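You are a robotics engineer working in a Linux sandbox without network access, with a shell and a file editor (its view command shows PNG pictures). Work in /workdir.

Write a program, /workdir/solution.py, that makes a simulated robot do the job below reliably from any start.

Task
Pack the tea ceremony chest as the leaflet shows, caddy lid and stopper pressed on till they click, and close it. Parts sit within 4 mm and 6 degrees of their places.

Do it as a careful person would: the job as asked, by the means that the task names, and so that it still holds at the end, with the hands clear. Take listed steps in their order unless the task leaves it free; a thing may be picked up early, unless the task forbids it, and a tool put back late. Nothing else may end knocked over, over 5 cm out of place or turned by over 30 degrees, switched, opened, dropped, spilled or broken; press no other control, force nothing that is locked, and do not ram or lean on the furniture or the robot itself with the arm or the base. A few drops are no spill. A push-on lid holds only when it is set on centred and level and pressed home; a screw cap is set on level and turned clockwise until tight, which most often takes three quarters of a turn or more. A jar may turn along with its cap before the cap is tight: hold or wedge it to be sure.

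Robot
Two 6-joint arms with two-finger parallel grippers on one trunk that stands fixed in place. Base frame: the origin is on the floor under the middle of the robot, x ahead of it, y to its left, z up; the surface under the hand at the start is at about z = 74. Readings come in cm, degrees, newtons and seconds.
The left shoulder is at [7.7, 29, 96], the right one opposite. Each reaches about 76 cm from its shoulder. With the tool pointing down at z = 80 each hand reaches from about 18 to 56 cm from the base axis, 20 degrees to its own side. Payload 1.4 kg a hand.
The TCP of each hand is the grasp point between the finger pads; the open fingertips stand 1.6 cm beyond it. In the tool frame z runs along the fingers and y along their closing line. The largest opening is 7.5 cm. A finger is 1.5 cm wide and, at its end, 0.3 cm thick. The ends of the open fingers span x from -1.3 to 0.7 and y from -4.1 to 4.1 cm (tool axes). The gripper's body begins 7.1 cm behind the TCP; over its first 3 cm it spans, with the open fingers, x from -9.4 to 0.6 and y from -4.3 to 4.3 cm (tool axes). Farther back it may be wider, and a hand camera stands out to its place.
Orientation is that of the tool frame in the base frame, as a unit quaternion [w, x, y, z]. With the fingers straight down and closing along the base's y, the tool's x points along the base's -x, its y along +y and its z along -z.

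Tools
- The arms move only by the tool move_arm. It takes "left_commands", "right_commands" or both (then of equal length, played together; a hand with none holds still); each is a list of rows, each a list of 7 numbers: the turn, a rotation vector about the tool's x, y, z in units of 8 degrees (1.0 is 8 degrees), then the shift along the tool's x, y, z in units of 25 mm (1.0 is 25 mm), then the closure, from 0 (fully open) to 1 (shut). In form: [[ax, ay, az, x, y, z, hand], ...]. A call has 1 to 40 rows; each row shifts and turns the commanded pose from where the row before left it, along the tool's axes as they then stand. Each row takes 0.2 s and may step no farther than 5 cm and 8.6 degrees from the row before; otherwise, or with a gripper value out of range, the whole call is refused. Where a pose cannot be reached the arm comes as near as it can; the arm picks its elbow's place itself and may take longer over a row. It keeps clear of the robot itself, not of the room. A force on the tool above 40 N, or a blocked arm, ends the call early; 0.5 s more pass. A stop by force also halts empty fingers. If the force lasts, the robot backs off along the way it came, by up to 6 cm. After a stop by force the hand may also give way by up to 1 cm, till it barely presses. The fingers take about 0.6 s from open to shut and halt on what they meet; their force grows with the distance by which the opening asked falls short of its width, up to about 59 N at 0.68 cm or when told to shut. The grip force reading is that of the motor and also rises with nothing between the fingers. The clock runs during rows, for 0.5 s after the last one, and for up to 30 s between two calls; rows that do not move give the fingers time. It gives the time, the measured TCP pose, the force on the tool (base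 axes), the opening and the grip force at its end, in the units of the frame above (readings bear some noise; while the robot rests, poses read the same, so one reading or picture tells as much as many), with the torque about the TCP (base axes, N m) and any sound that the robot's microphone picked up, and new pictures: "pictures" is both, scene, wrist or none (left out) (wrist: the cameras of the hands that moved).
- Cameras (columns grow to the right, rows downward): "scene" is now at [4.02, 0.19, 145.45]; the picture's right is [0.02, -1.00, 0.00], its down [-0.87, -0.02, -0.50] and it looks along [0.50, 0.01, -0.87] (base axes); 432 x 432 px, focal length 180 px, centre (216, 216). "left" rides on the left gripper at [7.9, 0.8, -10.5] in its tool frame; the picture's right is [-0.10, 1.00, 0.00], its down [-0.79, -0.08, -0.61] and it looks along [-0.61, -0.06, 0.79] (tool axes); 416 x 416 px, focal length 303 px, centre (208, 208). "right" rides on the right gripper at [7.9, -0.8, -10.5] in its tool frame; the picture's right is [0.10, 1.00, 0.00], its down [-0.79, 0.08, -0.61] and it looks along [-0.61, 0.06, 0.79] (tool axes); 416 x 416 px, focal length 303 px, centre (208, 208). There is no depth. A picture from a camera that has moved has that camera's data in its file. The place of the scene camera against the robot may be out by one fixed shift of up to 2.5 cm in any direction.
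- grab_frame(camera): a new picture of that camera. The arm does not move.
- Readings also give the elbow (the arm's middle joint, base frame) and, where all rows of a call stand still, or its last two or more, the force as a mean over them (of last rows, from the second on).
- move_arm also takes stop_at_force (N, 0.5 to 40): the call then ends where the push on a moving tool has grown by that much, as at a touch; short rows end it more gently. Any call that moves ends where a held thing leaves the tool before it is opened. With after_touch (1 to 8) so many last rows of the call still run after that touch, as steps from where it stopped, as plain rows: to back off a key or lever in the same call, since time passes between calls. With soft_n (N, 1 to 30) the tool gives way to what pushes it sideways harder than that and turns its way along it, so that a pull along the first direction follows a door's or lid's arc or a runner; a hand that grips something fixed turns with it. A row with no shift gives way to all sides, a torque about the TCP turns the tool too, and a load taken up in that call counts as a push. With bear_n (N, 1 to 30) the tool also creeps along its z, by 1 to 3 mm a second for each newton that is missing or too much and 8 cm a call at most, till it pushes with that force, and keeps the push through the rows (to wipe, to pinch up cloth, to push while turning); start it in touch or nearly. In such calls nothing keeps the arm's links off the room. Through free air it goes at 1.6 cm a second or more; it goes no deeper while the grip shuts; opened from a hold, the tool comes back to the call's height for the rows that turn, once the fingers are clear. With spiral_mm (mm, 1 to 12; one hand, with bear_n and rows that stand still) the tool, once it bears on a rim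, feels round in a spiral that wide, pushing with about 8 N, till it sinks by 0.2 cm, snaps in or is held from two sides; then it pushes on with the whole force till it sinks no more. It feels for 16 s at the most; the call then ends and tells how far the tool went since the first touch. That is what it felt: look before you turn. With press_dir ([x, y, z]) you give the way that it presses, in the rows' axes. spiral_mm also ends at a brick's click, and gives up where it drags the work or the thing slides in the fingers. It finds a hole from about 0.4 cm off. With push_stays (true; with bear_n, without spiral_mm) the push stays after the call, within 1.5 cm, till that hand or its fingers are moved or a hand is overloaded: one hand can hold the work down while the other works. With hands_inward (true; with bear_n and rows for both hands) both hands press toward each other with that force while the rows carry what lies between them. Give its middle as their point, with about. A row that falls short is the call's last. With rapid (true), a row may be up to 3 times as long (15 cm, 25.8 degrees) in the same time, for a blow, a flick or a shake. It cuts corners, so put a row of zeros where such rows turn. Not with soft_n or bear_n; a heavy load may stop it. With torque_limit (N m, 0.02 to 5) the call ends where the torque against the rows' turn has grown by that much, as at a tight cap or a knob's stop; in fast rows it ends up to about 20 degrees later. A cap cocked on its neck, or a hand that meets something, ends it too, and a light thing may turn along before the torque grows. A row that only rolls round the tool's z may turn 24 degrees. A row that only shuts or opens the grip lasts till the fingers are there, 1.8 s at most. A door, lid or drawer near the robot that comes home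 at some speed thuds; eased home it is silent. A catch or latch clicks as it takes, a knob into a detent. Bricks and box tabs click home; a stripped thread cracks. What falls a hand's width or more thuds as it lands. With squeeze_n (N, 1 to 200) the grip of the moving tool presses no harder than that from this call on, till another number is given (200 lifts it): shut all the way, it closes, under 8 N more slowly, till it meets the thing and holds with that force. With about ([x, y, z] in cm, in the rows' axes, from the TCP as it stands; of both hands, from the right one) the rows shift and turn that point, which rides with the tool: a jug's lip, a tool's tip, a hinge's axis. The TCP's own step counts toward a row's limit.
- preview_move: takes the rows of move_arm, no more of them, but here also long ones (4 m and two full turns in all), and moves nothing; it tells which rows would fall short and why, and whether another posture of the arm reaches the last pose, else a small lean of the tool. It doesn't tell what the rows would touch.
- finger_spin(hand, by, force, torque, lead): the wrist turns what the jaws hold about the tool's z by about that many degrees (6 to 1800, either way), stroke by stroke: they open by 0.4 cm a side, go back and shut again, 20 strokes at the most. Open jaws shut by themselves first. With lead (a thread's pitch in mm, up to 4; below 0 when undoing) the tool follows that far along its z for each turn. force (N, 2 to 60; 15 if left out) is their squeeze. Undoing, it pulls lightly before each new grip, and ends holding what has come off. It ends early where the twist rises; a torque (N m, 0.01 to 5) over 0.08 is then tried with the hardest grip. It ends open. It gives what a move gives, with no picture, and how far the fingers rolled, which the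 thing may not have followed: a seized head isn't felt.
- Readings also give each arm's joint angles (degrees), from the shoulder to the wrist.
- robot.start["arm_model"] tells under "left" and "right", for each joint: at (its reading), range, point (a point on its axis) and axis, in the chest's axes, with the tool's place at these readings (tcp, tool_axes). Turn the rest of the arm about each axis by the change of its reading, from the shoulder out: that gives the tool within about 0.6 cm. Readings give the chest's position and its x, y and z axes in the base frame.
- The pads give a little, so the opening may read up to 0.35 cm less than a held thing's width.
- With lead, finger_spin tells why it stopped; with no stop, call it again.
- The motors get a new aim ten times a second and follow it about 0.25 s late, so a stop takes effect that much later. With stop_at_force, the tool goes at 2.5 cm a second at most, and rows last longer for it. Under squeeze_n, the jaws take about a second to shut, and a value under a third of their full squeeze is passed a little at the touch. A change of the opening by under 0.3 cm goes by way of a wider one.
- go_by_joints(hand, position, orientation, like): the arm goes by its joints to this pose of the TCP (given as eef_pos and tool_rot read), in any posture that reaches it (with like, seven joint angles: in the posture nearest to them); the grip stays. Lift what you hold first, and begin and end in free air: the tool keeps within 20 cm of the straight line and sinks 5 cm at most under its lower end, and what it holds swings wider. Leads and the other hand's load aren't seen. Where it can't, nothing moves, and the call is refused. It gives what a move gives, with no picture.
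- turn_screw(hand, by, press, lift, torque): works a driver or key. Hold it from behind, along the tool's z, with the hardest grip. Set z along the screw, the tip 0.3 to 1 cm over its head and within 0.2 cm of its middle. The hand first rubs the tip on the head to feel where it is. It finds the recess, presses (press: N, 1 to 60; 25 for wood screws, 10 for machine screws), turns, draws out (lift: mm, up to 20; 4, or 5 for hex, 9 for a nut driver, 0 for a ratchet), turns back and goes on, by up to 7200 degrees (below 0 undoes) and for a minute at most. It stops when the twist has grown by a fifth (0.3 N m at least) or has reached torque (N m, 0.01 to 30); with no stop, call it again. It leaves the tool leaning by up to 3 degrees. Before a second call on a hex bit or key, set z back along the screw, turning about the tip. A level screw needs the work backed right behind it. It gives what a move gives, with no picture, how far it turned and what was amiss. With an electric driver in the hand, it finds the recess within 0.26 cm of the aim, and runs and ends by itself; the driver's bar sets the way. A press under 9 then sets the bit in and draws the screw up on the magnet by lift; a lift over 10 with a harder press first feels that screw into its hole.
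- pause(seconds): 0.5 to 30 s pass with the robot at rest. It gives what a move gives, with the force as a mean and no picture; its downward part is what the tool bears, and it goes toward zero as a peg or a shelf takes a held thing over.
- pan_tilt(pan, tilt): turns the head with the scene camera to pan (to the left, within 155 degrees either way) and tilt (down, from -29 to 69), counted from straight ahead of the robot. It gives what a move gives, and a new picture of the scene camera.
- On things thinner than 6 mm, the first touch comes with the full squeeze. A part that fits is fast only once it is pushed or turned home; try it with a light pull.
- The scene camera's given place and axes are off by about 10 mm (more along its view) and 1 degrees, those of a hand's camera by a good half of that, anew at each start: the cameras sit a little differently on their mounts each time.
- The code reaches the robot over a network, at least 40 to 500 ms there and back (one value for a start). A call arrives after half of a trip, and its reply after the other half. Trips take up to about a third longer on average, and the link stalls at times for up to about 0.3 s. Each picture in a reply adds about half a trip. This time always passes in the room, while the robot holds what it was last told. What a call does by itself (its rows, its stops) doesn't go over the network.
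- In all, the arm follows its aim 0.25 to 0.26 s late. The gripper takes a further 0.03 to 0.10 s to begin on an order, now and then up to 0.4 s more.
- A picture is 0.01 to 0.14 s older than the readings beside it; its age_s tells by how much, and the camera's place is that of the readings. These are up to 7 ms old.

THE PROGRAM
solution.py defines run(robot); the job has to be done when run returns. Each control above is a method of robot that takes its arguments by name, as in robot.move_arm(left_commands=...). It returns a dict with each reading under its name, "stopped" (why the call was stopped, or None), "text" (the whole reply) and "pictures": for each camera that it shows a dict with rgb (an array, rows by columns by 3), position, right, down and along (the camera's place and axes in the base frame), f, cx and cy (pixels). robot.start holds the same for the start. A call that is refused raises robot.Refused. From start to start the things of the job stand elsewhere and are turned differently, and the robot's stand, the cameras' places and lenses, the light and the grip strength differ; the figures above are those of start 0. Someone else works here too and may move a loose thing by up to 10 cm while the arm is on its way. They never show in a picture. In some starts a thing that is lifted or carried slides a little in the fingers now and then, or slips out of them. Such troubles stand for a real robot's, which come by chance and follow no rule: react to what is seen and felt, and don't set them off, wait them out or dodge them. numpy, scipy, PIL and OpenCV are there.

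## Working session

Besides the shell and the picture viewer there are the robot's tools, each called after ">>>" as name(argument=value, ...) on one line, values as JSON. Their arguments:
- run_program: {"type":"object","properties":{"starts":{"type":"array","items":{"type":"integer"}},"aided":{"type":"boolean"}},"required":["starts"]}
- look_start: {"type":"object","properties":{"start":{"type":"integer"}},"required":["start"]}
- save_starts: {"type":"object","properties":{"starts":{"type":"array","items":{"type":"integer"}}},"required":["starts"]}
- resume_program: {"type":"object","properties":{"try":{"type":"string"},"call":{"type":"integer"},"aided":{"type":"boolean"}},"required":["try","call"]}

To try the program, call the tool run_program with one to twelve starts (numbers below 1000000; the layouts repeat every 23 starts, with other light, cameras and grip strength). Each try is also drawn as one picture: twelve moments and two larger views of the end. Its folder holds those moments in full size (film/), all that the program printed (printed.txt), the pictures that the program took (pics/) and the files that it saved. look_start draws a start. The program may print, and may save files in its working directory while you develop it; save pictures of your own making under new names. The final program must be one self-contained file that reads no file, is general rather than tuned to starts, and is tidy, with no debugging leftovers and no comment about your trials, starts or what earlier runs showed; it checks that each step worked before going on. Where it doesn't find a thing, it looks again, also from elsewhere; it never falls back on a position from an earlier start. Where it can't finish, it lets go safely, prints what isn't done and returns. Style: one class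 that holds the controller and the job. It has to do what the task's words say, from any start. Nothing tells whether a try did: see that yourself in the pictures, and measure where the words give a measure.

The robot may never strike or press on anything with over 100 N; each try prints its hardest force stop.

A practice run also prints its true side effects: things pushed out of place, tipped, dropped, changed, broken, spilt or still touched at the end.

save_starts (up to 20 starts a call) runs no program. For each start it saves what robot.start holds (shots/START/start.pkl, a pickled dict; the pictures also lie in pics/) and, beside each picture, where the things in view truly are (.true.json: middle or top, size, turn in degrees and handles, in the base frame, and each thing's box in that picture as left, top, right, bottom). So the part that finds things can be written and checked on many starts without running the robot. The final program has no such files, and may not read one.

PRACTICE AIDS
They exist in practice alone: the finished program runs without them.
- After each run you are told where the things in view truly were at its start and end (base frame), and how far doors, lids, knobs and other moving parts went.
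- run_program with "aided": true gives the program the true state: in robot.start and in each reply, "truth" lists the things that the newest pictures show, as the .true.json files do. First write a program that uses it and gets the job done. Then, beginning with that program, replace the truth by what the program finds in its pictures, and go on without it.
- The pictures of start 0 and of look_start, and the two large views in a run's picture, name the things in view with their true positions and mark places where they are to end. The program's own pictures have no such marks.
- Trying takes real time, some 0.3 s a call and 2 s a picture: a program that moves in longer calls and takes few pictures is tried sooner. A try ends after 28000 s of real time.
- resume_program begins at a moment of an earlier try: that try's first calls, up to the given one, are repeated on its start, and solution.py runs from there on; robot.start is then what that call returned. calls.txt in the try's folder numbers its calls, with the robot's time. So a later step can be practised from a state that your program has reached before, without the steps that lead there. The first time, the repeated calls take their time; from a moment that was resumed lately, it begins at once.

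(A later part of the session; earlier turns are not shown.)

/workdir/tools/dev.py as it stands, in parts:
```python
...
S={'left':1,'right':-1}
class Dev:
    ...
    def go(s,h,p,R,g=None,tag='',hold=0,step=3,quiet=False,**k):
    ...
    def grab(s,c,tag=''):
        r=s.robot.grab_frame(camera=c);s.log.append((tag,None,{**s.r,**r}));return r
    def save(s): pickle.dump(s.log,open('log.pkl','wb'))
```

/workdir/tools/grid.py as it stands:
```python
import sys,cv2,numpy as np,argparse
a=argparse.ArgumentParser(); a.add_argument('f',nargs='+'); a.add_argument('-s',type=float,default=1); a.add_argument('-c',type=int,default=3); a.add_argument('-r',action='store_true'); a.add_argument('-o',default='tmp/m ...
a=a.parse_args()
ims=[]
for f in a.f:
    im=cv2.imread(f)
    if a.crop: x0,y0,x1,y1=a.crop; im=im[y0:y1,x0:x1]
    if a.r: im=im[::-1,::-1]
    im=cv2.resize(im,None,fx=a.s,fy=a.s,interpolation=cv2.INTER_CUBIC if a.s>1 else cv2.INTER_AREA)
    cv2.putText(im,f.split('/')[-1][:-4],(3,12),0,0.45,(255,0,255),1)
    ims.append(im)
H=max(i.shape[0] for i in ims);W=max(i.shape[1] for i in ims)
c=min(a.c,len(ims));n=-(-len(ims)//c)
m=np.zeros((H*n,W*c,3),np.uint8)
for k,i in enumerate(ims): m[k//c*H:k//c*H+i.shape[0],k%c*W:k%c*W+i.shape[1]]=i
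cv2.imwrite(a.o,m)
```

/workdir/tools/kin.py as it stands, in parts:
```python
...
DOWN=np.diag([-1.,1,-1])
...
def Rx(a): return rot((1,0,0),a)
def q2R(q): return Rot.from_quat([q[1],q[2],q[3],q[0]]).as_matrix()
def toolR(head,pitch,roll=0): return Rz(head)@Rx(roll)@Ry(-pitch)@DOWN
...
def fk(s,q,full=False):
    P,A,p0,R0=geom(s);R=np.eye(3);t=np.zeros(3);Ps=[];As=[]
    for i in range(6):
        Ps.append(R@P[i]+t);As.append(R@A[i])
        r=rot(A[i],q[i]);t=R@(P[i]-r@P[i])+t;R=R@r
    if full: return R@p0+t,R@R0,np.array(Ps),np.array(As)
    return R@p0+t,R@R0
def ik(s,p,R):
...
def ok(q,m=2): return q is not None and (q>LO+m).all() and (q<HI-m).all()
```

>>> run_program(starts=[0], aided=true)

```text
start 0: the program ran to its end; ended at 35 s after 18 calls; force stops 0; side effects: none; picture: runs/005_start0/film.png
truly, at the start (base frame, cm): tea chest middle [53.0, 2.0, 79.3], turned -90.0 degrees; matcha bowl middle [50.7, -19.8, 77.8], turned -92.0 degrees; purple pad middle [61.2, -28.2, 75.4], turned -44.0 degrees; red caddy middle [35.5, -21.2, 76.6], turned -111.0 degrees; black tube middle [36.3, -37.4, 76.9], turned 83.0 degrees; bamboo whisk middle [30.2, -30.0, 78.4], turned -21.0 degrees; blue sweets jar middle [27.6, -19.4, 77.5], turned 174.0 degrees; pink holder middle [26.1, 27.4, 76.0], turned -70.0 degrees; linen roll middle [52.1, -37.2, 77.0], turned 94.0 degrees; upper tier middle [53.0, 27.2, 76.6], turned -90.0 degrees; scoop case middle [38.1, 36.6, 75.8], turned 78.0 degrees; folded hand fan middle [33.0, 28.0, 75.8], turned -90.0 degrees; chest lid middle [35.0, 2.0, 76.3], turned -90.0 degrees; caddy lid middle [44.8, -36.5, 75.6], turned 123.0 degrees; straw stopper middle [63.8, -33.7, 75.1], turned -162.0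 degrees; green work board middle [44.5, 2.0, 74.9], turned -90.0 degrees
truly, at the end (base frame, cm): tea chest middle [53.0, 2.0, 79.3], turned -90.0 degrees; matcha bowl middle [50.7, -19.8, 77.8], turned -92.0 degrees; purple pad middle [61.2, -28.2, 75.4], turned -44.0 degrees; red caddy middle [35.5, -21.2, 76.6], turned -111.0 degrees; black tube middle [36.3, -37.4, 76.9], turned 83.0 degrees; bamboo whisk middle [30.2, -30.0, 78.4], turned -21.0 degrees; blue sweets jar middle [27.6, -19.4, 77.5], turned 174.0 degrees; pink holder middle [26.1, 27.4, 76.0], turned -70.0 degrees; linen roll middle [52.1, -37.2, 77.0], turned 94.0 degrees; upper tier middle [53.0, 27.2, 76.6], turned -90.0 degrees; scoop case middle [38.1, 36.6, 75.8], turned 78.0 degrees; folded hand fan middle [33.0, 28.0, 75.8], turned -90.0 degrees; chest lid middle [35.0, 2.0, 76.3], turned -90.0 degrees; caddy lid middle [44.8, -36.5, 75.6], turned 123.0 degrees; straw stopper middle [63.8, -33.7, 75.1], turned -162.0 degrees
1  right cmd [ 28. -45. 100.] err [-0.01  0.24 -0.16] [ 0.34 -0.11  0.23] dq [ 0.5  -0.58  0.96 -0.69  0.3   0.6 ] [-0.2, 2.1, -1.0] 7.5 
2  left cmd [ 50.  20. 100.] err [-0.64 -0.05  0.09] [ 0.34  0.65 -0.07] dq [ 0.08 -0.95  0.98  0.55 -0.45  0.22] [-6.1, 1.9, -3.4] 7.5 
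3 leaf left cmd [ 66.  22. 104.] err [-0.66 -0.17 -0.11] [ 0.26  1.1  -0.  ] dq [ 0.21 -0.84  0.86  1.12 -0.2   0.24] [-8.2, 1.2, -4.0] 7.5 
4 leaf left cmd [ 66.  12. 102.] err [-0.4   0.23  0.44] [-0.21  0.26 -0.59] dq [-0.14 -1.06  0.72  0.58  0.12  0.51] [-2.3, 1.1, 0.1] 7.5 
5 leaf left cmd [65. 20. 95.] err [ 0.13 -0.2   0.8 ] [ 0.54 -1.16  0.4 ] dq [ 0.07 -0.85  0.22 -0.73 -0.32 -0.39] [-0.7, -0.4, 0.0] 7.5 
6 leaf left cmd [64. 10. 95.] err [-0.25  0.11  0.32] [ 0.15  0.25 -0.15] dq [-0.05 -0.69  0.34  0.55 -0.29  0.13] [2.5, -2.0, 1.8] 7.5 
7 leaf left cmd [60. 12. 90.] err [-0.08 -0.24 -1.03] [0.5  1.07 0.9 ] dq [ 0.11  1.31 -0.26  0.03 -0.62 -0.61] [10.1, -2.9, 0.4] 7.5 
8  left cmd [45. 20. 98.] err [ 0.17 -0.07 -0.92] [-0.75  0.64  0.45] dq [ 0.3   1.08  0.4  -0.74  0.71 -0.13] [3.2, -1.3, -2.0] 7.5 
9  left cmd [ 28.  45. 100.] err [ 0.11 -0.24 -0.25] [ 0.23 -0.34 -0.34] dq [ 0.3  -0.28  0.76 -0.79 -0.3   0.7 ] [-0.2, -0.6, -1.3] 7.5 
10  right cmd [ 45. -20.  98.] err [-0.4  -0.14  0.1 ] [-0.34  0.64  0.04] dq [-0.3  -0.52  0.4   0.56 -0.59 -0.23] [-1.4, -0.5, -1.2] 7.5 
11 leaf right cmd [ 64.  -6. 102.] err [-0.27 -0.4   0.24] [-0.11  0.24  0.39] dq [-0.37 -1.06  1.03  0.17 -0.39  0.29] [0.1, -0.8, 0.3] 7.5 
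12 leaf right cmd [ 61.   2. 101.] err [ 0.   -0.46  0.29] [ 0.76 -0.03  0.5 ] dq [-0.24 -0.5   0.18  0.42  0.5   0.34] [-10.4, -6.2, -3.5] 7.5 
13 leaf right cmd [63. -6. 95.] err [-0.06  0.36  0.65] [-0.5  -1.11 -0.4 ] dq [ 0.34 -0.84  0.66 -0.93 -0.05 -0.32] [1.6, -0.1, 0.2] 7.5 
14 leaf right cmd [60.  2. 95.] err [ 0.22 -0.31  0.59] [ 0.32 -0.48  0.62] dq [-0.37 -0.34 -0.38  0.27  0.16  0.36] [-10.7, -5.7, -3.0] 7.5 
15 leaf right cmd [58. -6. 90.] err [-0.09  0.35 -0.8 ] [-0.55  0.84 -0.85] dq [ 0.18  1.26 -0.81  0.32 -0.64 -0.5 ] [6.9, 4.0, 0.3] 7.5 
16  right cmd [ 45. -20.  98.] err [ 0.35  0.09 -0.44] [ 0.21 -0.17 -0.14] dq [ 0.1   0.68  0.1  -0.94  0.31 -0.13] [4.2, 0.4, 0.3] 7.5 
17  right cmd [ 28. -45. 100.] err [ 0.09  0.23 -0.31] [-0.46  0.    0.11] dq [ 0.2   0.12  0.56 -0.49 -0.4   0.3 ] [-0.7, 1.2, -2.9] 7.5 
dict_keys(['stopped', 'text', 'taken', 'truth', 'pictures'])
```

```bash
cd /workdir; ls runs/005_start0 runs/005_start0/pics; python3 tools/grid.py $(ls runs/005_start0/pics/*.png | grep -v 000_ | grep -v scene) -r -s 1.2 -c 3 --crop 0 0 416 300
```

```text
runs/005_start0:
calls.txt
film
film.png
log.pkl
pics
printed.txt
solution.py

runs/005_start0/pics:
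000_left.json
000_left.png
000_right.json
000_right.png
000_scene.json
000_scene.png
004_left.json
004_left.png
005_left.json
005_left.png
006_left.json
006_left.png
008_left.json
008_left.png
009_left.json
009_left.png
015_right.json
015_right.png
016_right.json
016_right.png
017_right.json
017_right.png
019_right.json
019_right.png
020_right.json
020_right.png
024_scene.json
024_scene.png
```

View /workdir/tmp/m.png

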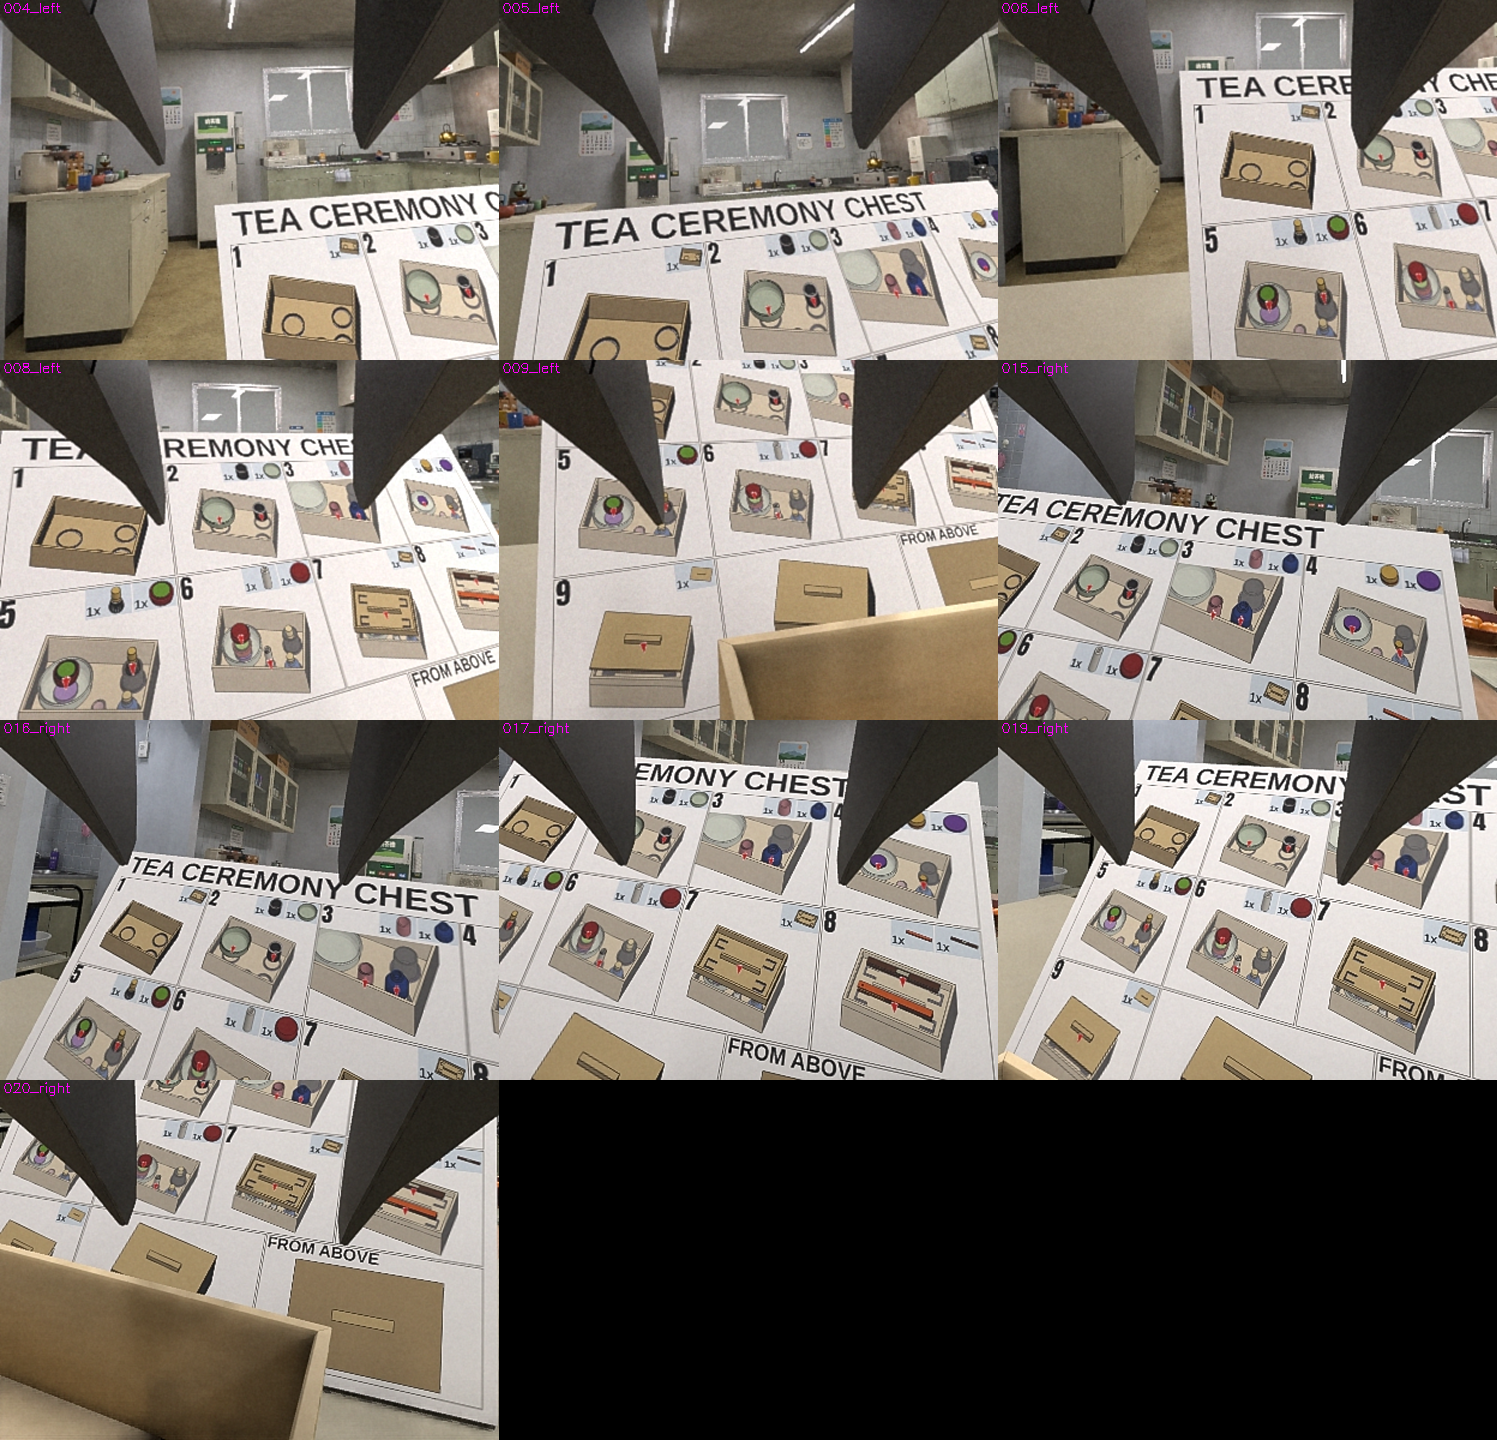

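```bash
cd /workdir; cat > src/e2.py <<'E'
CAM=np.array([7.9,0,-10.5])
def view(target,dist,head,pitch,ang=25):
    R=toolR(head,pitch);v=np.array([-np.sin(np.radians(ang)),0,np.cos(np.radians(ang))])
    return np.array(target)-R@(v*dist+CAM),R
def run(robot):
    d=Dev(robot);rng=np.random.default_rng(1)
    T={t['name']:np.array(t['centre']) for t in robot.start['truth']} if isinstance(robot.start['truth'],list) else {t['name']:np.array(t['centre']) for t in robot.start['truth']['things']}
    d.go('right',[28,-45,100],DOWN,quiet=True)
    for h in ('left','right'):
        s=S[h];n=0;tries=0
        while n<30 and tries<20000:
            tries+=1
            tg=T['tea chest']+[rng.uniform(-16,2),s*rng.uniform(-3,20),0]
            p,R=view(tg,rng.uniform(22,38),rng.uniform(-150,150),rng.uniform(-30,35))
            R=R@Rx(rng.uniform(-15,15))
            if not ok(ik(s,p,R),5) or ik(s,p,R)[2]<30 or p[2]<89 or (p+R@CAM)[2]<91 or p[0]>62 or p[0]<22: continue
            p0,R0=d.cmd[h];rv=Rot.from_matrix(R0.T@R).as_rotvec()
            if not all(ok(ik(s,p0+(p-p0)*t,R0@Rot.from_rotvec(rv*t).as_matrix()),3) for t in np.linspace(0.05,1,20)): continue
            d.go(h,p,R,pictures='wrist',tag='cal',hold=2,quiet=True);n+=1
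        if h=='left':
            d.go(h,[35,20,98],DOWN,quiet=True);d.go(h,[28,45*s,100],DOWN,quiet=True)
    d.go('right',[35,-20,98],DOWN,quiet=True)
    for n in ('matcha bowl','blue sweets jar','black tube','caddy lid','red caddy','bamboo whisk','straw stopper','purple pad','linen roll'):
        c=T[n];az=np.degrees(np.arctan2(c[1]+30,c[0]-6))
        p,R=view(c,19.5,az,25,22);p[2]=max(p[2],85.5)
        d.go('right',p,R,pictures='wrist',tag=n,hold=1,quiet=True)
    d.go('right',[28,-45,100],DOWN,quiet=True)
    d.go('left',[35,25,98],DOWN,quiet=True)
    for n in ('upper tier','scoop case','pink holder','folded hand fan','chest lid'):
        c=T[n];az=np.degrees(np.arctan2(c[1]-30,c[0]-6))
        p,R=view(c,18 if n!='upper tier' else 24,az,15,18);p[2]=max(p[2],83.5)
        d.go('left',p,R,pictures='wrist',tag=n,hold=1,quiet=True)
    d.go('left',[28,45,100],DOWN,quiet=True)
    d.grab('scene')
    d.save()
E
cat tools/kin.py tools/dev.py src/e2.py > solution.py; python3 -c "
import pickle
l=pickle.load(open('runs/005_start0/log.pkl','rb'))
print(type(l[0][2]['truth']),str(l[0][2]['truth'])[:600]); print(l[-1][2]['text'], l[-1][2]['taken'])"
```

```text
<class 'list'> [{'name': 'tea chest', 'centre': [53.0, 2.0, 79.3], 'size': [22.2, 15.0, 8.6], 'yaw': -90.0, 'tilt': 0, 'foot_top_z': [75.0, 83.6]}, {'name': 'matcha bowl', 'centre': [50.7, -19.8, 77.8], 'size': [9.6, 9.6, 5.6], 'yaw': -92.0, 'tilt': 0, 'foot_top_z': [75.0, 80.6]}, {'name': 'purple pad', 'centre': [61.2, -28.2, 75.4], 'size': [4.2, 4.2, 0.9], 'yaw': -44.0, 'tilt': 0, 'foot_top_z': [75.0, 75.9]}, {'name': 'red caddy', 'centre': [35.5, -21.2, 76.6], 'size': [4.6, 4.6, 3.2], 'yaw': -111.0, 'tilt': 0, 'foot_top_z': [75.0, 78.2]}, {'name': 'black tube', 'centre': [36.3, -37.4, 76.9], 'size': [4.0,
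taken 
```

>>> run_program(starts=[2], aided=true)

```text
start 2: the program ran to its end; ended at 247 s after 82 calls; force stops 0; side effects: none; picture: runs/006_start2/film.png
truly, at the start (base frame, cm): tea chest middle [53.0, 2.0, 79.3], turned -90.0 degrees; matcha bowl middle [51.3, -17.5, 77.8], turned -90.0 degrees; purple pad middle [31.9, -27.4, 75.4], turned 138.0 degrees; red caddy middle [43.9, -31.4, 76.6], turned 148.0 degrees; black tube middle [59.1, -39.4, 76.5], turned 101.0 degrees; bamboo whisk middle [41.9, -24.7, 78.4], turned 21.0 degrees; blue sweets jar middle [55.7, -25.9, 77.5], turned 77.0 degrees; pink holder middle [32.0, 26.6, 77.0], turned -1.0 degrees; linen roll middle [28.5, -18.9, 78.0], turned 17.0 degrees; upper tier middle [53.0, 27.2, 76.6], turned -90.0 degrees; scoop case middle [38.5, 33.2, 75.8], turned 74.0 degrees; folded hand fan middle [25.6, 26.6, 74.9], turned 85.0 degrees; chest lid middle [35.0, 2.0, 76.3], turned -90.0 degrees; caddy lid middle [41.5, -39.4, 75.0], turned -33.0 degrees; straw stopper middle [35.8, -22.3, 76.1], turned -92.0 degrees; green work board middle [44.5, 2.0, 74.9], turned -90.0 degrees
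truly, at the end (base frame, cm): tea chest middle [53.0, 2.0, 79.3], turned -90.0 degrees; matcha bowl middle [51.3, -17.5, 77.8], turned -90.0 degrees; purple pad middle [31.9, -27.4, 75.4], turned 138.0 degrees; red caddy middle [43.9, -31.4, 76.6], turned 148.0 degrees; black tube middle [59.1, -39.4, 76.5], turned 101.0 degrees; bamboo whisk middle [41.9, -24.7, 78.4], turned 21.0 degrees; blue sweets jar middle [55.7, -25.9, 77.5], turned 77.0 degrees; pink holder middle [32.0, 26.6, 77.0], turned -1.0 degrees; linen roll middle [28.5, -18.9, 78.0], turned 17.0 degrees; upper tier middle [53.0, 27.2, 76.6], turned -90.0 degrees; scoop case middle [38.5, 33.2, 75.8], turned 74.0 degrees; folded hand fan middle [25.6, 26.6, 74.9], turned 85.0 degrees; chest lid middle [35.0, 2.0, 76.3], turned -90.0 degrees; caddy lid middle [41.5, -39.4, 75.0], turned -33.0 degrees; straw stopper middle [35.8, -22.3, 76.1], turned -92.0 degrees
```

```bash
cd /workdir; python3 tools/grid.py $(ls runs/006_start2/pics/*.png | grep -v 000_ | grep -v scene | tail -14 | head -9) -r -s 1.25 -c 3 --crop 0 0 416 320;  python3 tools/grid.py $(ls runs/006_start2/pics/*.png | grep -v 000_ | grep -v scene | tail -5) -r -s 1.25 -c 3 --crop 0 0 416 320 -o tmp/m2.png; python3 tools/grid.py $(ls runs/006_start2/pics/*.png | grep -v 000_ | grep -v scene | head -60 | awk 'NR%3==0')  -s 0.75 -c 5 -o tmp/m3.png
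```

```text
(no output)
```

View /workdir/tmp/m.png

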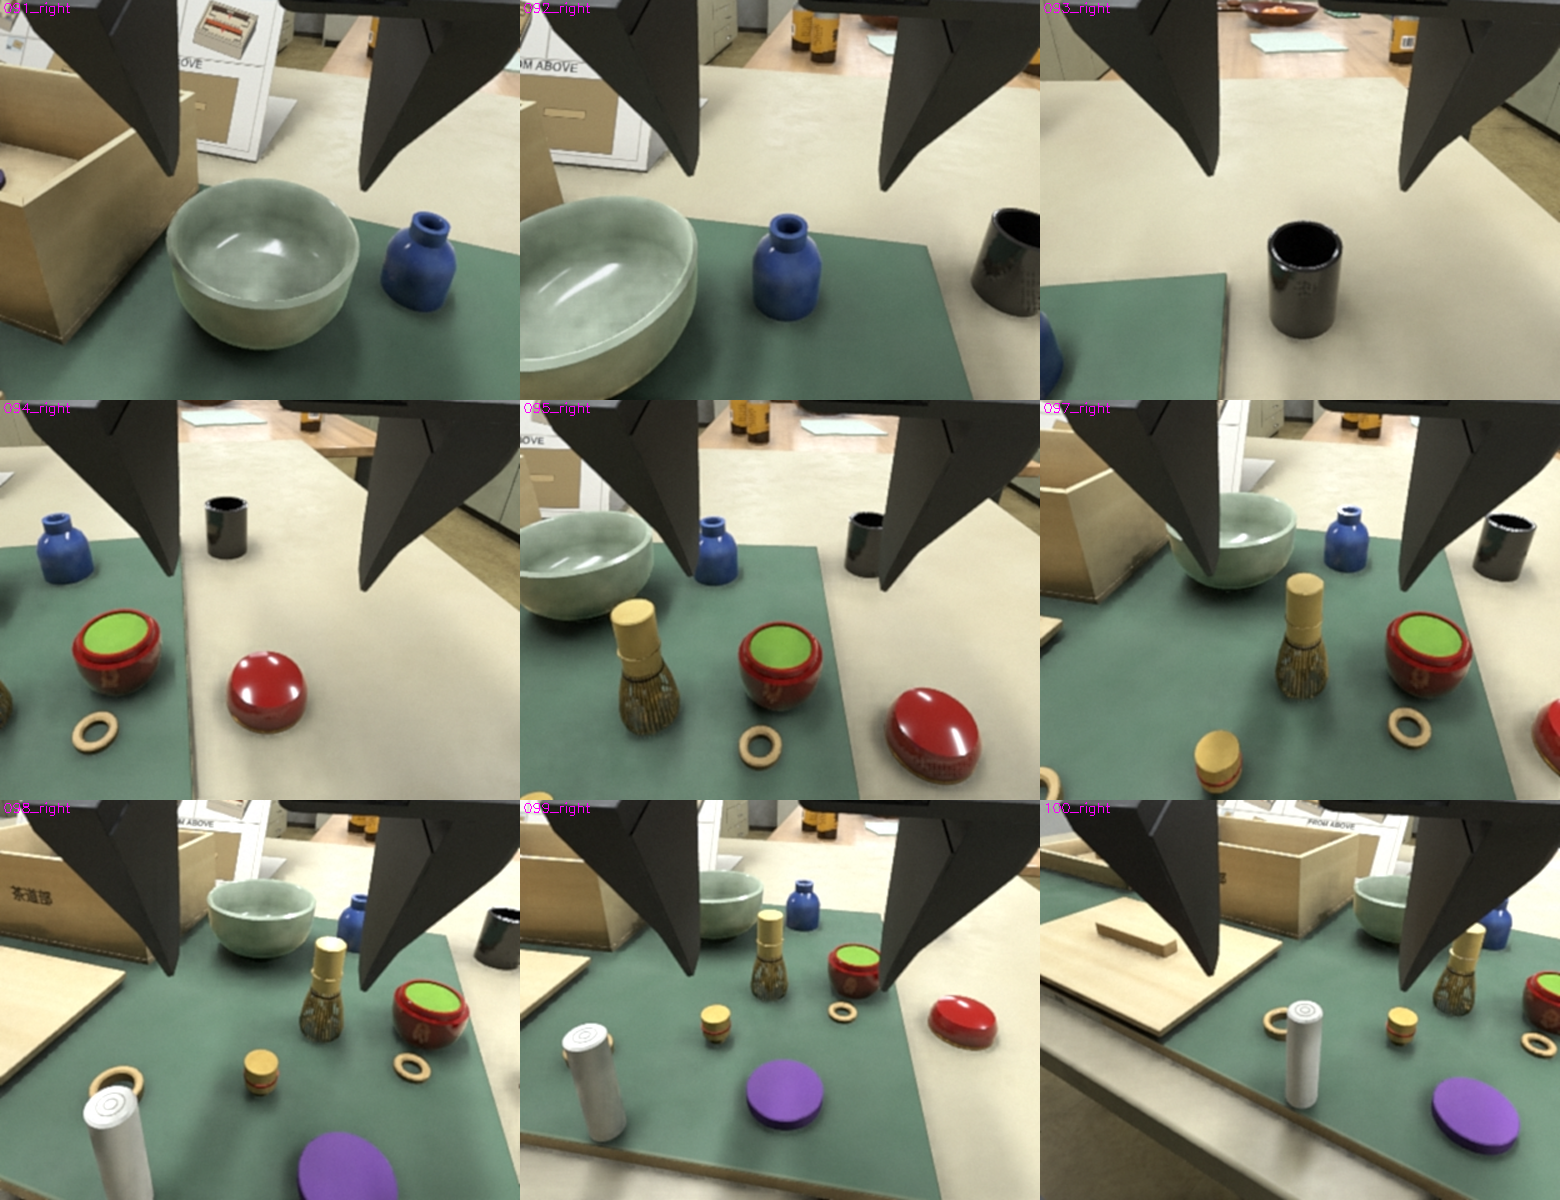

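View /workdir/tmp/m2.png

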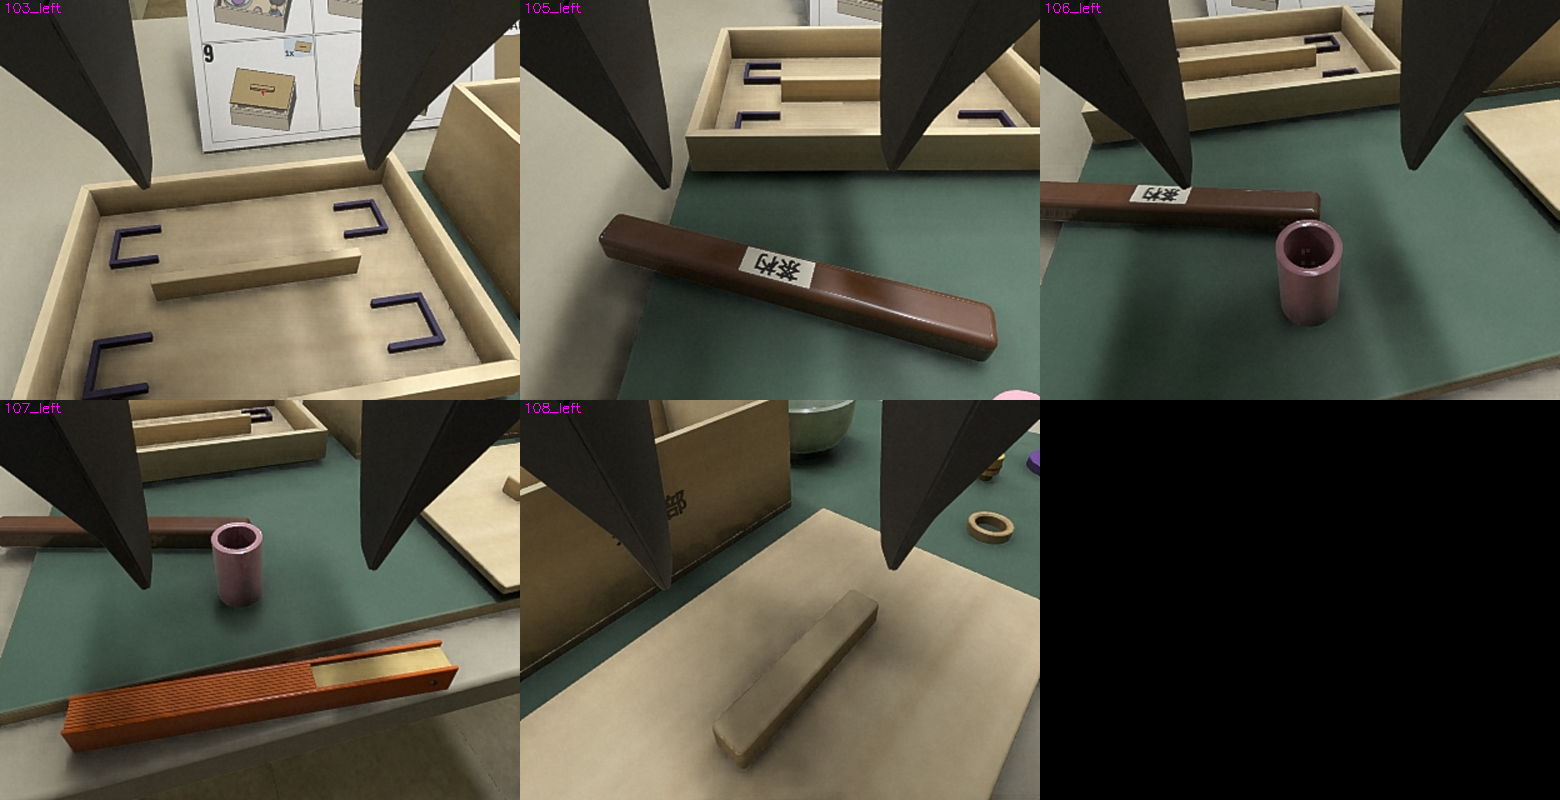

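View /workdir/tmp/m3.png

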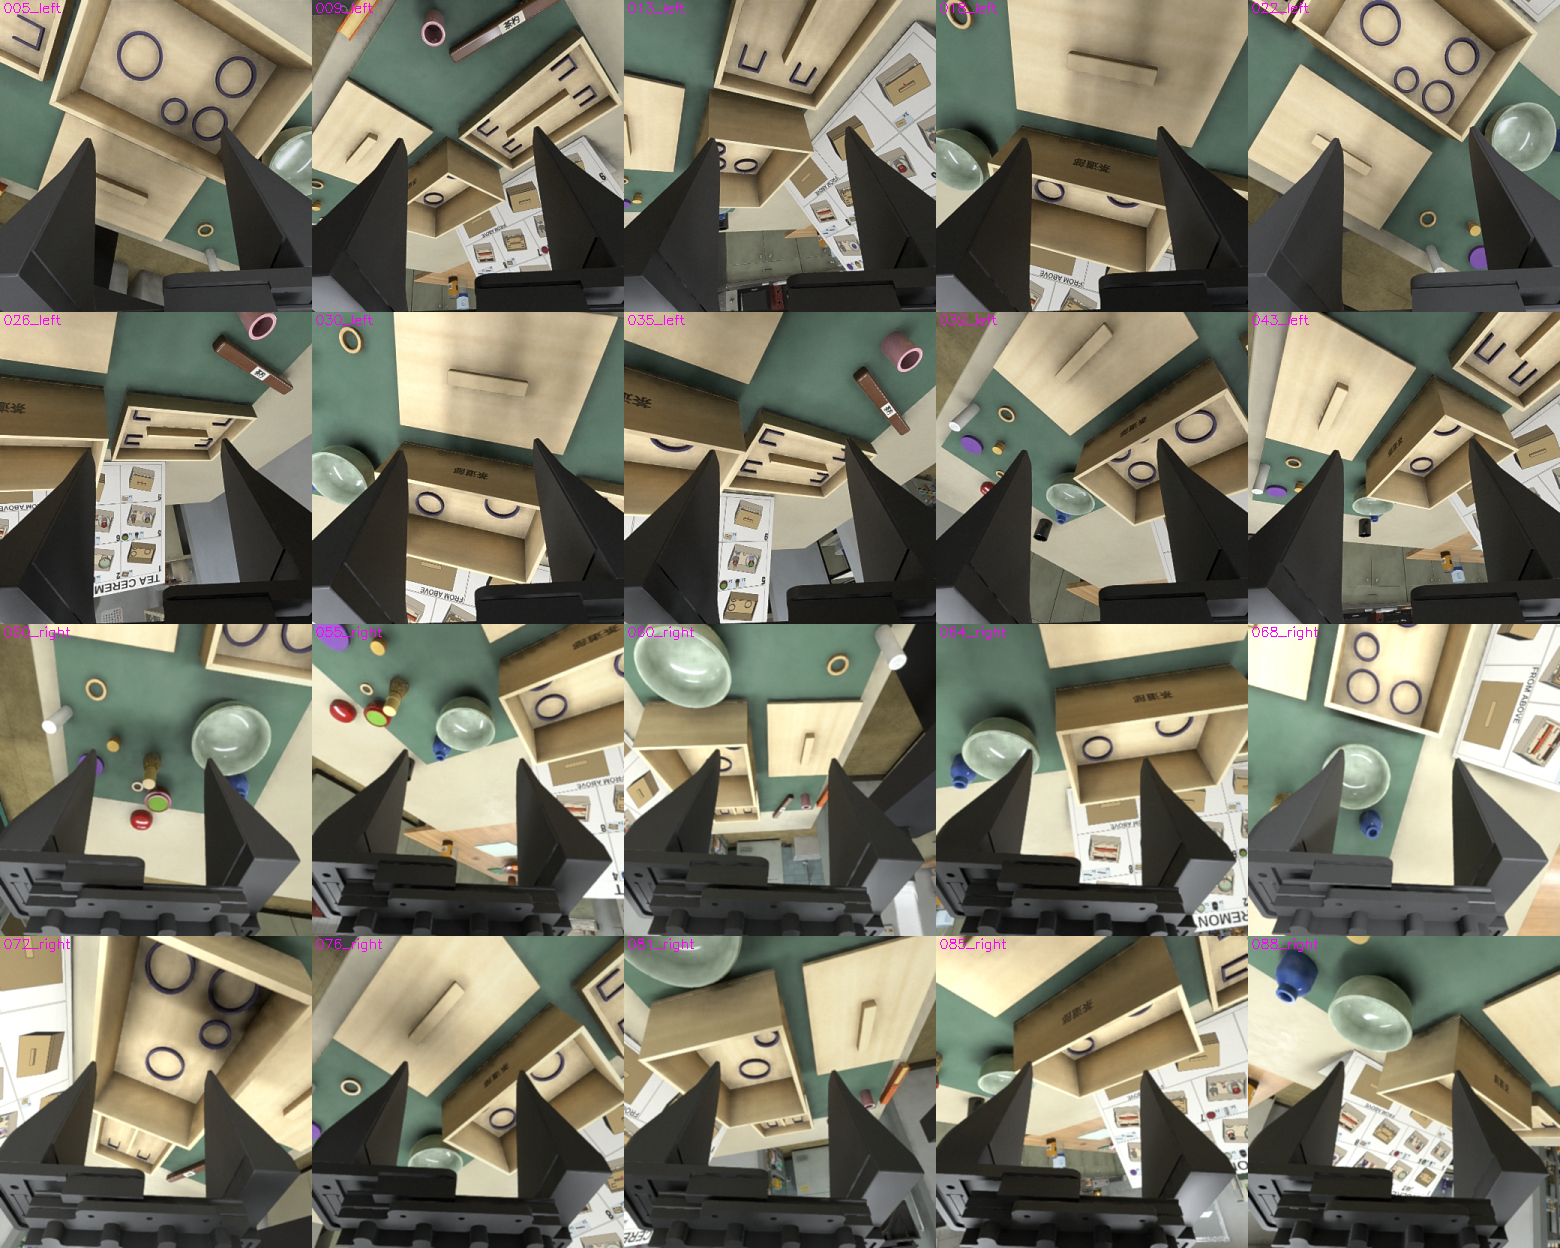

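```bash
cd /workdir; python3 -c "import torch" ; python3 -c "import matplotlib; print(matplotlib.__version__)"; pip list 2>/dev/null | head -50; which gcc cc; cat > tools/fr.py <<'E'
import sys;sys.path.insert(0,'tools')
from kin import *
import pickle
S={'left':1,'right':-1}
for run in ('005_start0','006_start2'):
  l=pickle.load(open(f'runs/{run}/log.pkl','rb'))
  for hh in S:
    D=[];Tq=[]
    for tag,c,r in l:
        if c is None or c[0]!=hh: continue
        h,p,R=c;q=np.delete(r[h+'_joint angles'],2);pp,RR,P,A=fk(S[h],q,True)
        F=np.array(r[h+'_wrist_force']);M=np.array(r[h+'_moment'])
        tq=np.cross(A,(pp-P)/100)@F+A@M
        D.append(q-ik(S[h],p,R));Tq.append(tq)
    D=np.array(D);Tq=np.array(Tq)
    print(run,hh)
    for j in range(6):
        k,b=np.polyfit(D[:,j],Tq[:,j],1);print(j,'Nm/rad %.1f b %.2f res %.2f'%(k*57.3,b,np.std(Tq[:,j]-k*D[:,j]-b)),'dq pct',np.percentile(D[:,j],[0,25,50,75,100]),'tq',np.percentile(Tq[:,j],[0,25,50,75,100]))
E
python3 tools/fr.py
```

```text
005_start0 left
0 Nm/rad -7.0 b 0.06 res 0.27 dq pct [-0.14  0.04  0.09  0.23  0.3 ] tq [-0.24 -0.21 -0.01  0.18  0.6 ]
1 Nm/rad -14.6 b 0.17 res 0.86 dq pct [-1.06 -0.87 -0.76  0.06  1.31] tq [-0.96 -0.34  0.12  0.86  1.7 ]
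2 Nm/rad 223.1 b -1.75 res 0.73 dq pct [-0.26  0.31  0.56  0.79  0.98] tq [-2.72 -0.53  0.21  0.86  2.75]
3 Nm/rad 55.5 b 0.02 res 1.15 dq pct [-0.79 -0.73  0.29  0.56  1.12] tq [-2.18 -0.77  0.06  0.78  2.18]
4 Nm/rad 1.1 b -0.03 res 0.07 dq pct [-0.62 -0.35 -0.3  -0.12  0.71] tq [-0.17 -0.09 -0.02  0.02  0.06]
5 Nm/rad 0.3 b 0.03 res 0.07 dq pct [-0.61 -0.2   0.18  0.31  0.7 ] tq [-0.06 -0.02  0.    0.1   0.13]
005_start0 right
0 Nm/rad 19.8 b -0.02 res 0.29 dq pct [-0.37 -0.3   0.1   0.2   0.5 ] tq [-0.46 -0.31 -0.05  0.22  0.41]
1 Nm/rad -19.3 b 0.32 res 0.71 dq pct [-1.06 -0.58 -0.5   0.12  1.26] tq [-0.63 -0.09  0.15  0.61  1.8 ]
2 Nm/rad 7.9 b 0.48 res 1.62 dq pct [-0.81  0.1   0.4   0.66  1.03] tq [-2.04 -0.41  0.43  0.83  3.14]
3 Nm/rad 60.2 b 0.49 res 1.24 dq pct [-0.94 -0.69  0.17  0.32  0.56] tq [-1.67 -0.38  0.11  0.46  2.7 ]
4 Nm/rad 8.9 b 0.01 res 0.14 dq pct [-0.64 -0.4  -0.05  0.3   0.5 ] tq [-0.24 -0.19  0.05  0.09  0.2 ]
5 Nm/rad 0.2 b 0.01 res 0.07 dq pct [-0.5  -0.23  0.29  0.34  0.6 ] tq [-0.06 -0.04 -0.02  0.06  0.12]
006_start2 left
0 Nm/rad 24.6 b 0.03 res 0.24 dq pct [-0.48 -0.26 -0.1   0.17  0.53] tq [-0.87 -0.12 -0.02  0.07  0.55]
1 Nm/rad -18.4 b 0.11 res 0.36 dq pct [-1.15 -0.84 -0.34  0.65  0.93] tq [-0.56 -0.21  0.1   0.51  1.35]
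2 Nm/rad 74.4 b 0.09 res 0.76 dq pct [-1.2  -0.45 -0.21  0.54  1.16] tq [-1.91 -0.82  0.02  1.14  2.  ]
3 Nm/rad -39.3 b 0.02 res 0.72 dq pct [-0.85 -0.53  0.01  0.41  0.81] tq [-1.35 -0.55 -0.11  0.78  1.62]
4 Nm/rad 0.1 b -0.00 res 0.09 dq pct [-0.92 -0.51  0.    0.49  0.93] tq [-0.19 -0.07  0.    0.06  0.18]
5 Nm/rad 1.8 b -0.01 res 0.11 dq pct [-0.47 -0.17  0.3   0.54  1.12] tq [-0.18 -0.06 -0.01  0.05  0.35]
006_start2 right
0 Nm/rad 22.1 b -0.04 res 0.28 dq pct [-0.35 -0.15  0.02  0.16  0.28] tq [-0.7  -0.25  0.    0.16  0.52]
1 Nm/rad -18.5 b 0.05 res 0.32 dq pct [-1.48 -0.82 -0.53  0.68  1.04] tq [-0.9  -0.23  0.06  0.37  1.07]
2 Nm/rad 85.0 b -0.26 res 0.69 dq pct [-0.71 -0.29  0.16  0.66  1.76] tq [-2.59 -0.73 -0.07  1.01  1.78]
3 Nm/rad -37.6 b -0.13 res 0.74 dq pct [-1.1  -0.64 -0.29  0.29  0.91] tq [-1.97 -0.58 -0.    0.77  1.67]
4 Nm/rad 0.8 b 0.01 res 0.10 dq pct [-0.6  -0.2   0.17  0.5   0.74] tq [-0.21 -0.04  0.02  0.08  0.21]
5 Nm/rad 8.0 b -0.01 res 0.11 dq pct [-0.55 -0.26  0.3   0.46  0.76] tq [-0.23 -0.07  0.    0.08  0.29]Traceback (most recent call last):
  File "<string>", line 1, in <module>
    import torch
ModuleNotFoundError: No module named 'torch'
Traceback (most recent call last):
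  File "<string>", line 1, in <module>
    import matplotlib; print(matplotlib.__version__)
    ^^^^^^^^^^^^^^^^^
ModuleNotFoundError: No module named 'matplotlib'
which: no gcc in (/usr/local/sbin:/usr/local/bin:/usr/sbin:/usr/bin:/sbin:/bin)
which: no cc in (/usr/local/sbin:/usr/local/bin:/usr/sbin:/usr/bin:/sbin:/bin)
```

```bash
cd /workdir; cat >> tools/dev.py <<'E'
    def path(s,h,poses,tag='',**k):
        p0,R0=s.cmd[h];rows=[]
        for p,R in poses:
            rows.append([*(np.degrees(Rot.from_matrix(R0.T@R).as_rotvec())/8),*(R0.T@(p-p0)/2.5),s.g[h]]);p0,R0=p,R
        k.setdefault('pictures','none')
        r=s.r=s.robot.move_arm(**{h+'_commands':[[float(x) for x in w] for w in rows]},**k)
        s.cmd[h]=(p0,R0);s.log.append((tag,(h,p0,R0),r));return r
E
cat > src/e3.py <<'E'
import time
def run(robot):
    d=Dev(robot);rng=np.random.default_rng(1);t0=time.time()
    h='right';p=np.array([50,-10,92.]);R=toolR(20,15)
    d.go('left',[28,45,100],DOWN,quiet=True)
    d.go(h,p,R,quiet=True,tag='A')
    for t in (1,2,5):
        d.r=robot.pause(seconds=t);d.log.append(('A',(h,p,R),d.r))
    d.go(h,p,R,quiet=True,tag='A',hold=5)
    for ax in range(3):
        for st in [.2]*7+[-.2]*10:
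            p=p+st*np.eye(3)[ax];d.go(h,p,R,quiet=True,tag='B%d'%ax)
    print(time.time()-t0,d.r['clock']);t0=time.time()
    for per,n in ((1,10),(2,8),(1,20)):
      for k in range(4):
        p=np.array([50,-10,92.])+rng.uniform(-3,3,3);d.go(h,p,R,quiet=True,tag='C0')
        q=ik(-1,p,R);a=np.array([.6,1.2,-1.2,1.2,1.2,1.0])*(1.5 if per==1 else 1)
        d.path(h,[fk(-1,q+a*(1-i/n)*(-1)**i) for i in range(n+1) for _ in range(per)],tag='C%d_%d'%(per,n))
    print(time.time()-t0,d.r['clock']);t0=time.time()
    for k in range(3): d.grab('right')
    print(time.time()-t0,d.r['clock']);t0=time.time()
    a=np.random.rand(600,600)
    for k in range(100): np.sin(a).sum()
    print('cpu',time.time()-t0)
    d.save()
E
cat tools/kin.py tools/dev.py src/e3.py > solution.py; python3 -c "
import numpy as np,time
t0=time.time();a=np.random.rand(600,600)
for k in range(100): np.sin(a).sum()
print(time.time()-t0)"
```

```text
0.34122610092163086
```

>>> run_program(starts=[4,7], aided=true)

```text
start 4: the program crashed; ended at 101 s after 73 calls; force stops 0; side effects: none; picture: runs/007_start4/film.png
truly, at the start (base frame, cm): tea chest middle [52.6, 4.6, 79.3], turned -88.0 degrees; matcha bowl middle [41.2, -40.4, 76.8], turned 0.0 degrees; purple pad middle [50.6, -25.0, 75.4], turned 70.0 degrees; red caddy middle [41.0, -12.7, 76.6], turned -88.0 degrees; black tube middle [33.2, -23.7, 77.5], turned -147.0 degrees; bamboo whisk middle [56.7, -14.9, 78.4], turned -71.0 degrees; blue sweets jar middle [48.7, -15.3, 77.5], turned -86.0 degrees; pink holder middle [25.1, 19.8, 76.0], turned -29.0 degrees; linen roll middle [57.6, -22.7, 78.0], turned -177.0 degrees; upper tier middle [51.8, 29.8, 76.6], turned -88.0 degrees; scoop case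 middle [39.2, 31.7, 75.8], turned -88.0 degrees; folded hand fan middle [35.4, 31.8, 75.8], turned 96.0 degrees; chest lid middle [34.6, 4.1, 76.3], turned -88.0 degrees; caddy lid middle [62.5, -37.5, 75.0], turned -80.0 degrees; straw stopper middle [29.9, -30.8, 76.1], turned 174.0 degrees; green work board middle [44.1, 4.4, 74.9], turned -88.0 degrees
truly, at the end (base frame, cm): tea chest middle [52.6, 4.6, 79.3], turned -88.0 degrees; purple pad middle [50.6, -25.0, 75.4], turned 70.0 degrees; red caddy middle [41.0, -12.7, 76.6], turned -88.0 degrees; black tube middle [33.2, -23.7, 77.5], turned -147.0 degrees; bamboo whisk middle [56.7, -14.9, 78.4], turned -71.0 degrees; blue sweets jar middle [48.7, -15.3, 77.5], turned -86.0 degrees; pink holder middle [25.1, 19.8, 76.0], turned -29.0 degrees; linen roll middle [57.6, -22.7, 78.0], turned -177.0 degrees; upper tier middle [51.8, 29.8, 76.6], turned -88.0 degrees; scoop case middle [39.2, 31.7, 75.8], turned -88.0 degrees; folded hand fan middle [35.4, 31.8, 75.8], turned 96.0 degrees; chest lid middle [34.6, 4.1, 76.3], turned -88.0 degrees; caddy lid middle [62.5, -37.5, 75.0], turned -80.0 degrees; green work board middle [44.1, 4.4, 74.9], turned -88.0 degrees; tea ceremony chest leaflet middle [76.7, -4.4, 87.3], turned -94.0 degrees
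78.98458957672119 63.9
UNREACH C0 right [52.77 -8.65 92.25] 1 2 None
Traceback (most recent call last):
  File "solution.py", line 90, in run
    d.path(h,[fk(-1,q+a*(1-i/n)*(-1)**i) for i in range(n+1) for _ in range(per)],tag='C%d_%d'%(per,n))
                    ~^~~~~~~~~~~~~~~~~~
TypeError: unsupported operand type(s) for +: 'NoneType' and 'float'

start 7: the program crashed; ended at 110 s after 73 calls; force stops 0; side effects: none; picture: runs/007_start7/film.png
truly, at the start (base frame, cm): tea chest middle [53.0, 2.0, 79.3], turned -90.0 degrees; matcha bowl middle [55.7, -18.6, 77.8], turned -18.0 degrees; purple pad middle [62.6, -33.4, 75.1], turned 101.0 degrees; red caddy middle [38.7, -23.2, 76.6], turned -91.0 degrees; black tube middle [55.2, -32.6, 77.5], turned 94.0 degrees; bamboo whisk middle [25.7, -25.4, 77.4], turned -9.0 degrees; blue sweets jar middle [29.1, -18.9, 77.5], turned 172.0 degrees; pink holder middle [28.3, 33.9, 77.0], turned -53.0 degrees; linen roll middle [32.9, -29.9, 78.0], turned -105.0 degrees; upper tier middle [53.0, 27.2, 76.6], turned -90.0 degrees; scoop case middle [39.2, 38.7, 75.8], turned 70.0 degrees; folded hand fan middle [33.0, 28.0, 75.8], turned -90.0 degrees; chest lid middle [35.0, 2.0, 76.3], turned -90.0 degrees; caddy lid middle [41.1, -41.7, 75.0], turned 90.0 degrees; straw stopper middle [54.8, -40.5, 75.1], turned -151.0 degrees; green work board middle [44.5, 2.0, 74.9], turned -90.0 degrees
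truly, at the end (base frame, cm): tea chest middle [53.0, 2.0, 79.3], turned -90.0 degrees; matcha bowl middle [55.7, -18.6, 77.8], turned -18.0 degrees; purple pad middle [62.6, -33.4, 75.1], turned 101.0 degrees; red caddy middle [38.7, -23.2, 76.6], turned -91.0 degrees; black tube middle [55.2, -32.6, 77.5], turned 94.0 degrees; bamboo whisk middle [25.7, -25.4, 77.4], turned -9.0 degrees; blue sweets jar middle [29.1, -18.9, 77.5], turned 172.0 degrees; pink holder middle [28.3, 33.9, 77.0], turned -53.0 degrees; linen roll middle [32.9, -29.9, 78.0], turned -105.0 degrees; upper tier middle [53.0, 27.2, 76.6], turned -90.0 degrees; scoop case middle [39.2, 38.7, 75.8], turned 70.0 degrees; folded hand fan middle [33.0, 28.0, 75.8], turned -90.0 degrees; chest lid middle [35.0, 2.0, 76.3], turned -90.0 degrees; green work board middle [44.5, 2.0, 74.9], turned -90.0 degrees; tea ceremony chest leaflet middle [76.1, 7.2, 87.3], turned -83.0 degrees
89.3220624923706 70.9
UNREACH C0 right [52.77 -8.65 92.25] 1 2 None
Traceback (most recent call last):
  File "solution.py", line 90, in run
    d.path(h,[fk(-1,q+a*(1-i/n)*(-1)**i) for i in range(n+1) for _ in range(per)],tag='C%d_%d'%(per,n))
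                    ~^~~~~~~~~~~~~~~~~~
TypeError: unsupported operand type(s) for +: 'NoneType' and 'float'
```

```bash
cd /workdir; cat > tools/fr2.py <<'E'
import sys;sys.path.insert(0,'tools')
from kin import *
import pickle,glob
L=[pickle.load(open(f,'rb')) for f in sorted(glob.glob('runs/*/log.pkl'))[-2:]]
for a,b in zip(*L):
    if a[1] is None or a[1][0]!='right':continue
    h,p,R=a[1];o=f'{a[0]:6s}'
    for r in (a[2],b[2]):
        pp=np.array(r[h+'_eef_pos']);o+=f" {pp-p}"
    print(o,np.round(ik(-1,pp,q2R(r[h+'_tool_rot']))-ik(-1,p,R),1))
E
python3 tools/fr2.py
```

```text
       [-0.01  0.24 -0.16] [-0.11 -0.09 -0.01] [-0.2 -0.6  0.6 -0.5  0.1 -0.3]
       [-0.4  -0.14  0.1 ] [-16.97 -25.08   2.05] [-44.  -18.7  20.   12.6  -3.5 -43.7]
leaf   [-0.27 -0.4   0.24] [-35.96 -39.08  -1.94] [-54.5 -36.4  39.4  53.7 -10.7 -36.7]
leaf   [ 0.   -0.46  0.29] [-32.95 -47.08  -0.94] [-61.6 -38.5  40.7  54.7  -8.3 -35.2]
leaf   [-0.06  0.36  0.65] [-34.95 -39.08   5.06] [-54.3 -42.7  41.   48.3  -9.3 -38.4]
leaf   [ 0.22 -0.31  0.59] [-31.94 -47.08   5.06] [-61.7 -45.7  46.6  46.1  -7.4 -36.6]
leaf   [-0.09  0.35 -0.8 ] [-29.94 -39.08  10.06] [-56.2 -37.9  25.6  50.8  -9.2 -41.1]
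       [ 0.35  0.09 -0.44] [-16.94 -25.08   2.07] [-44.  -18.6  19.9  12.6  -3.5 -43.7]
       [ 0.09  0.23 -0.31] [ 0.07 -0.07  0.07] [ 0.1 -0.4  0.2 -0.4  0.2 -0.2]
```

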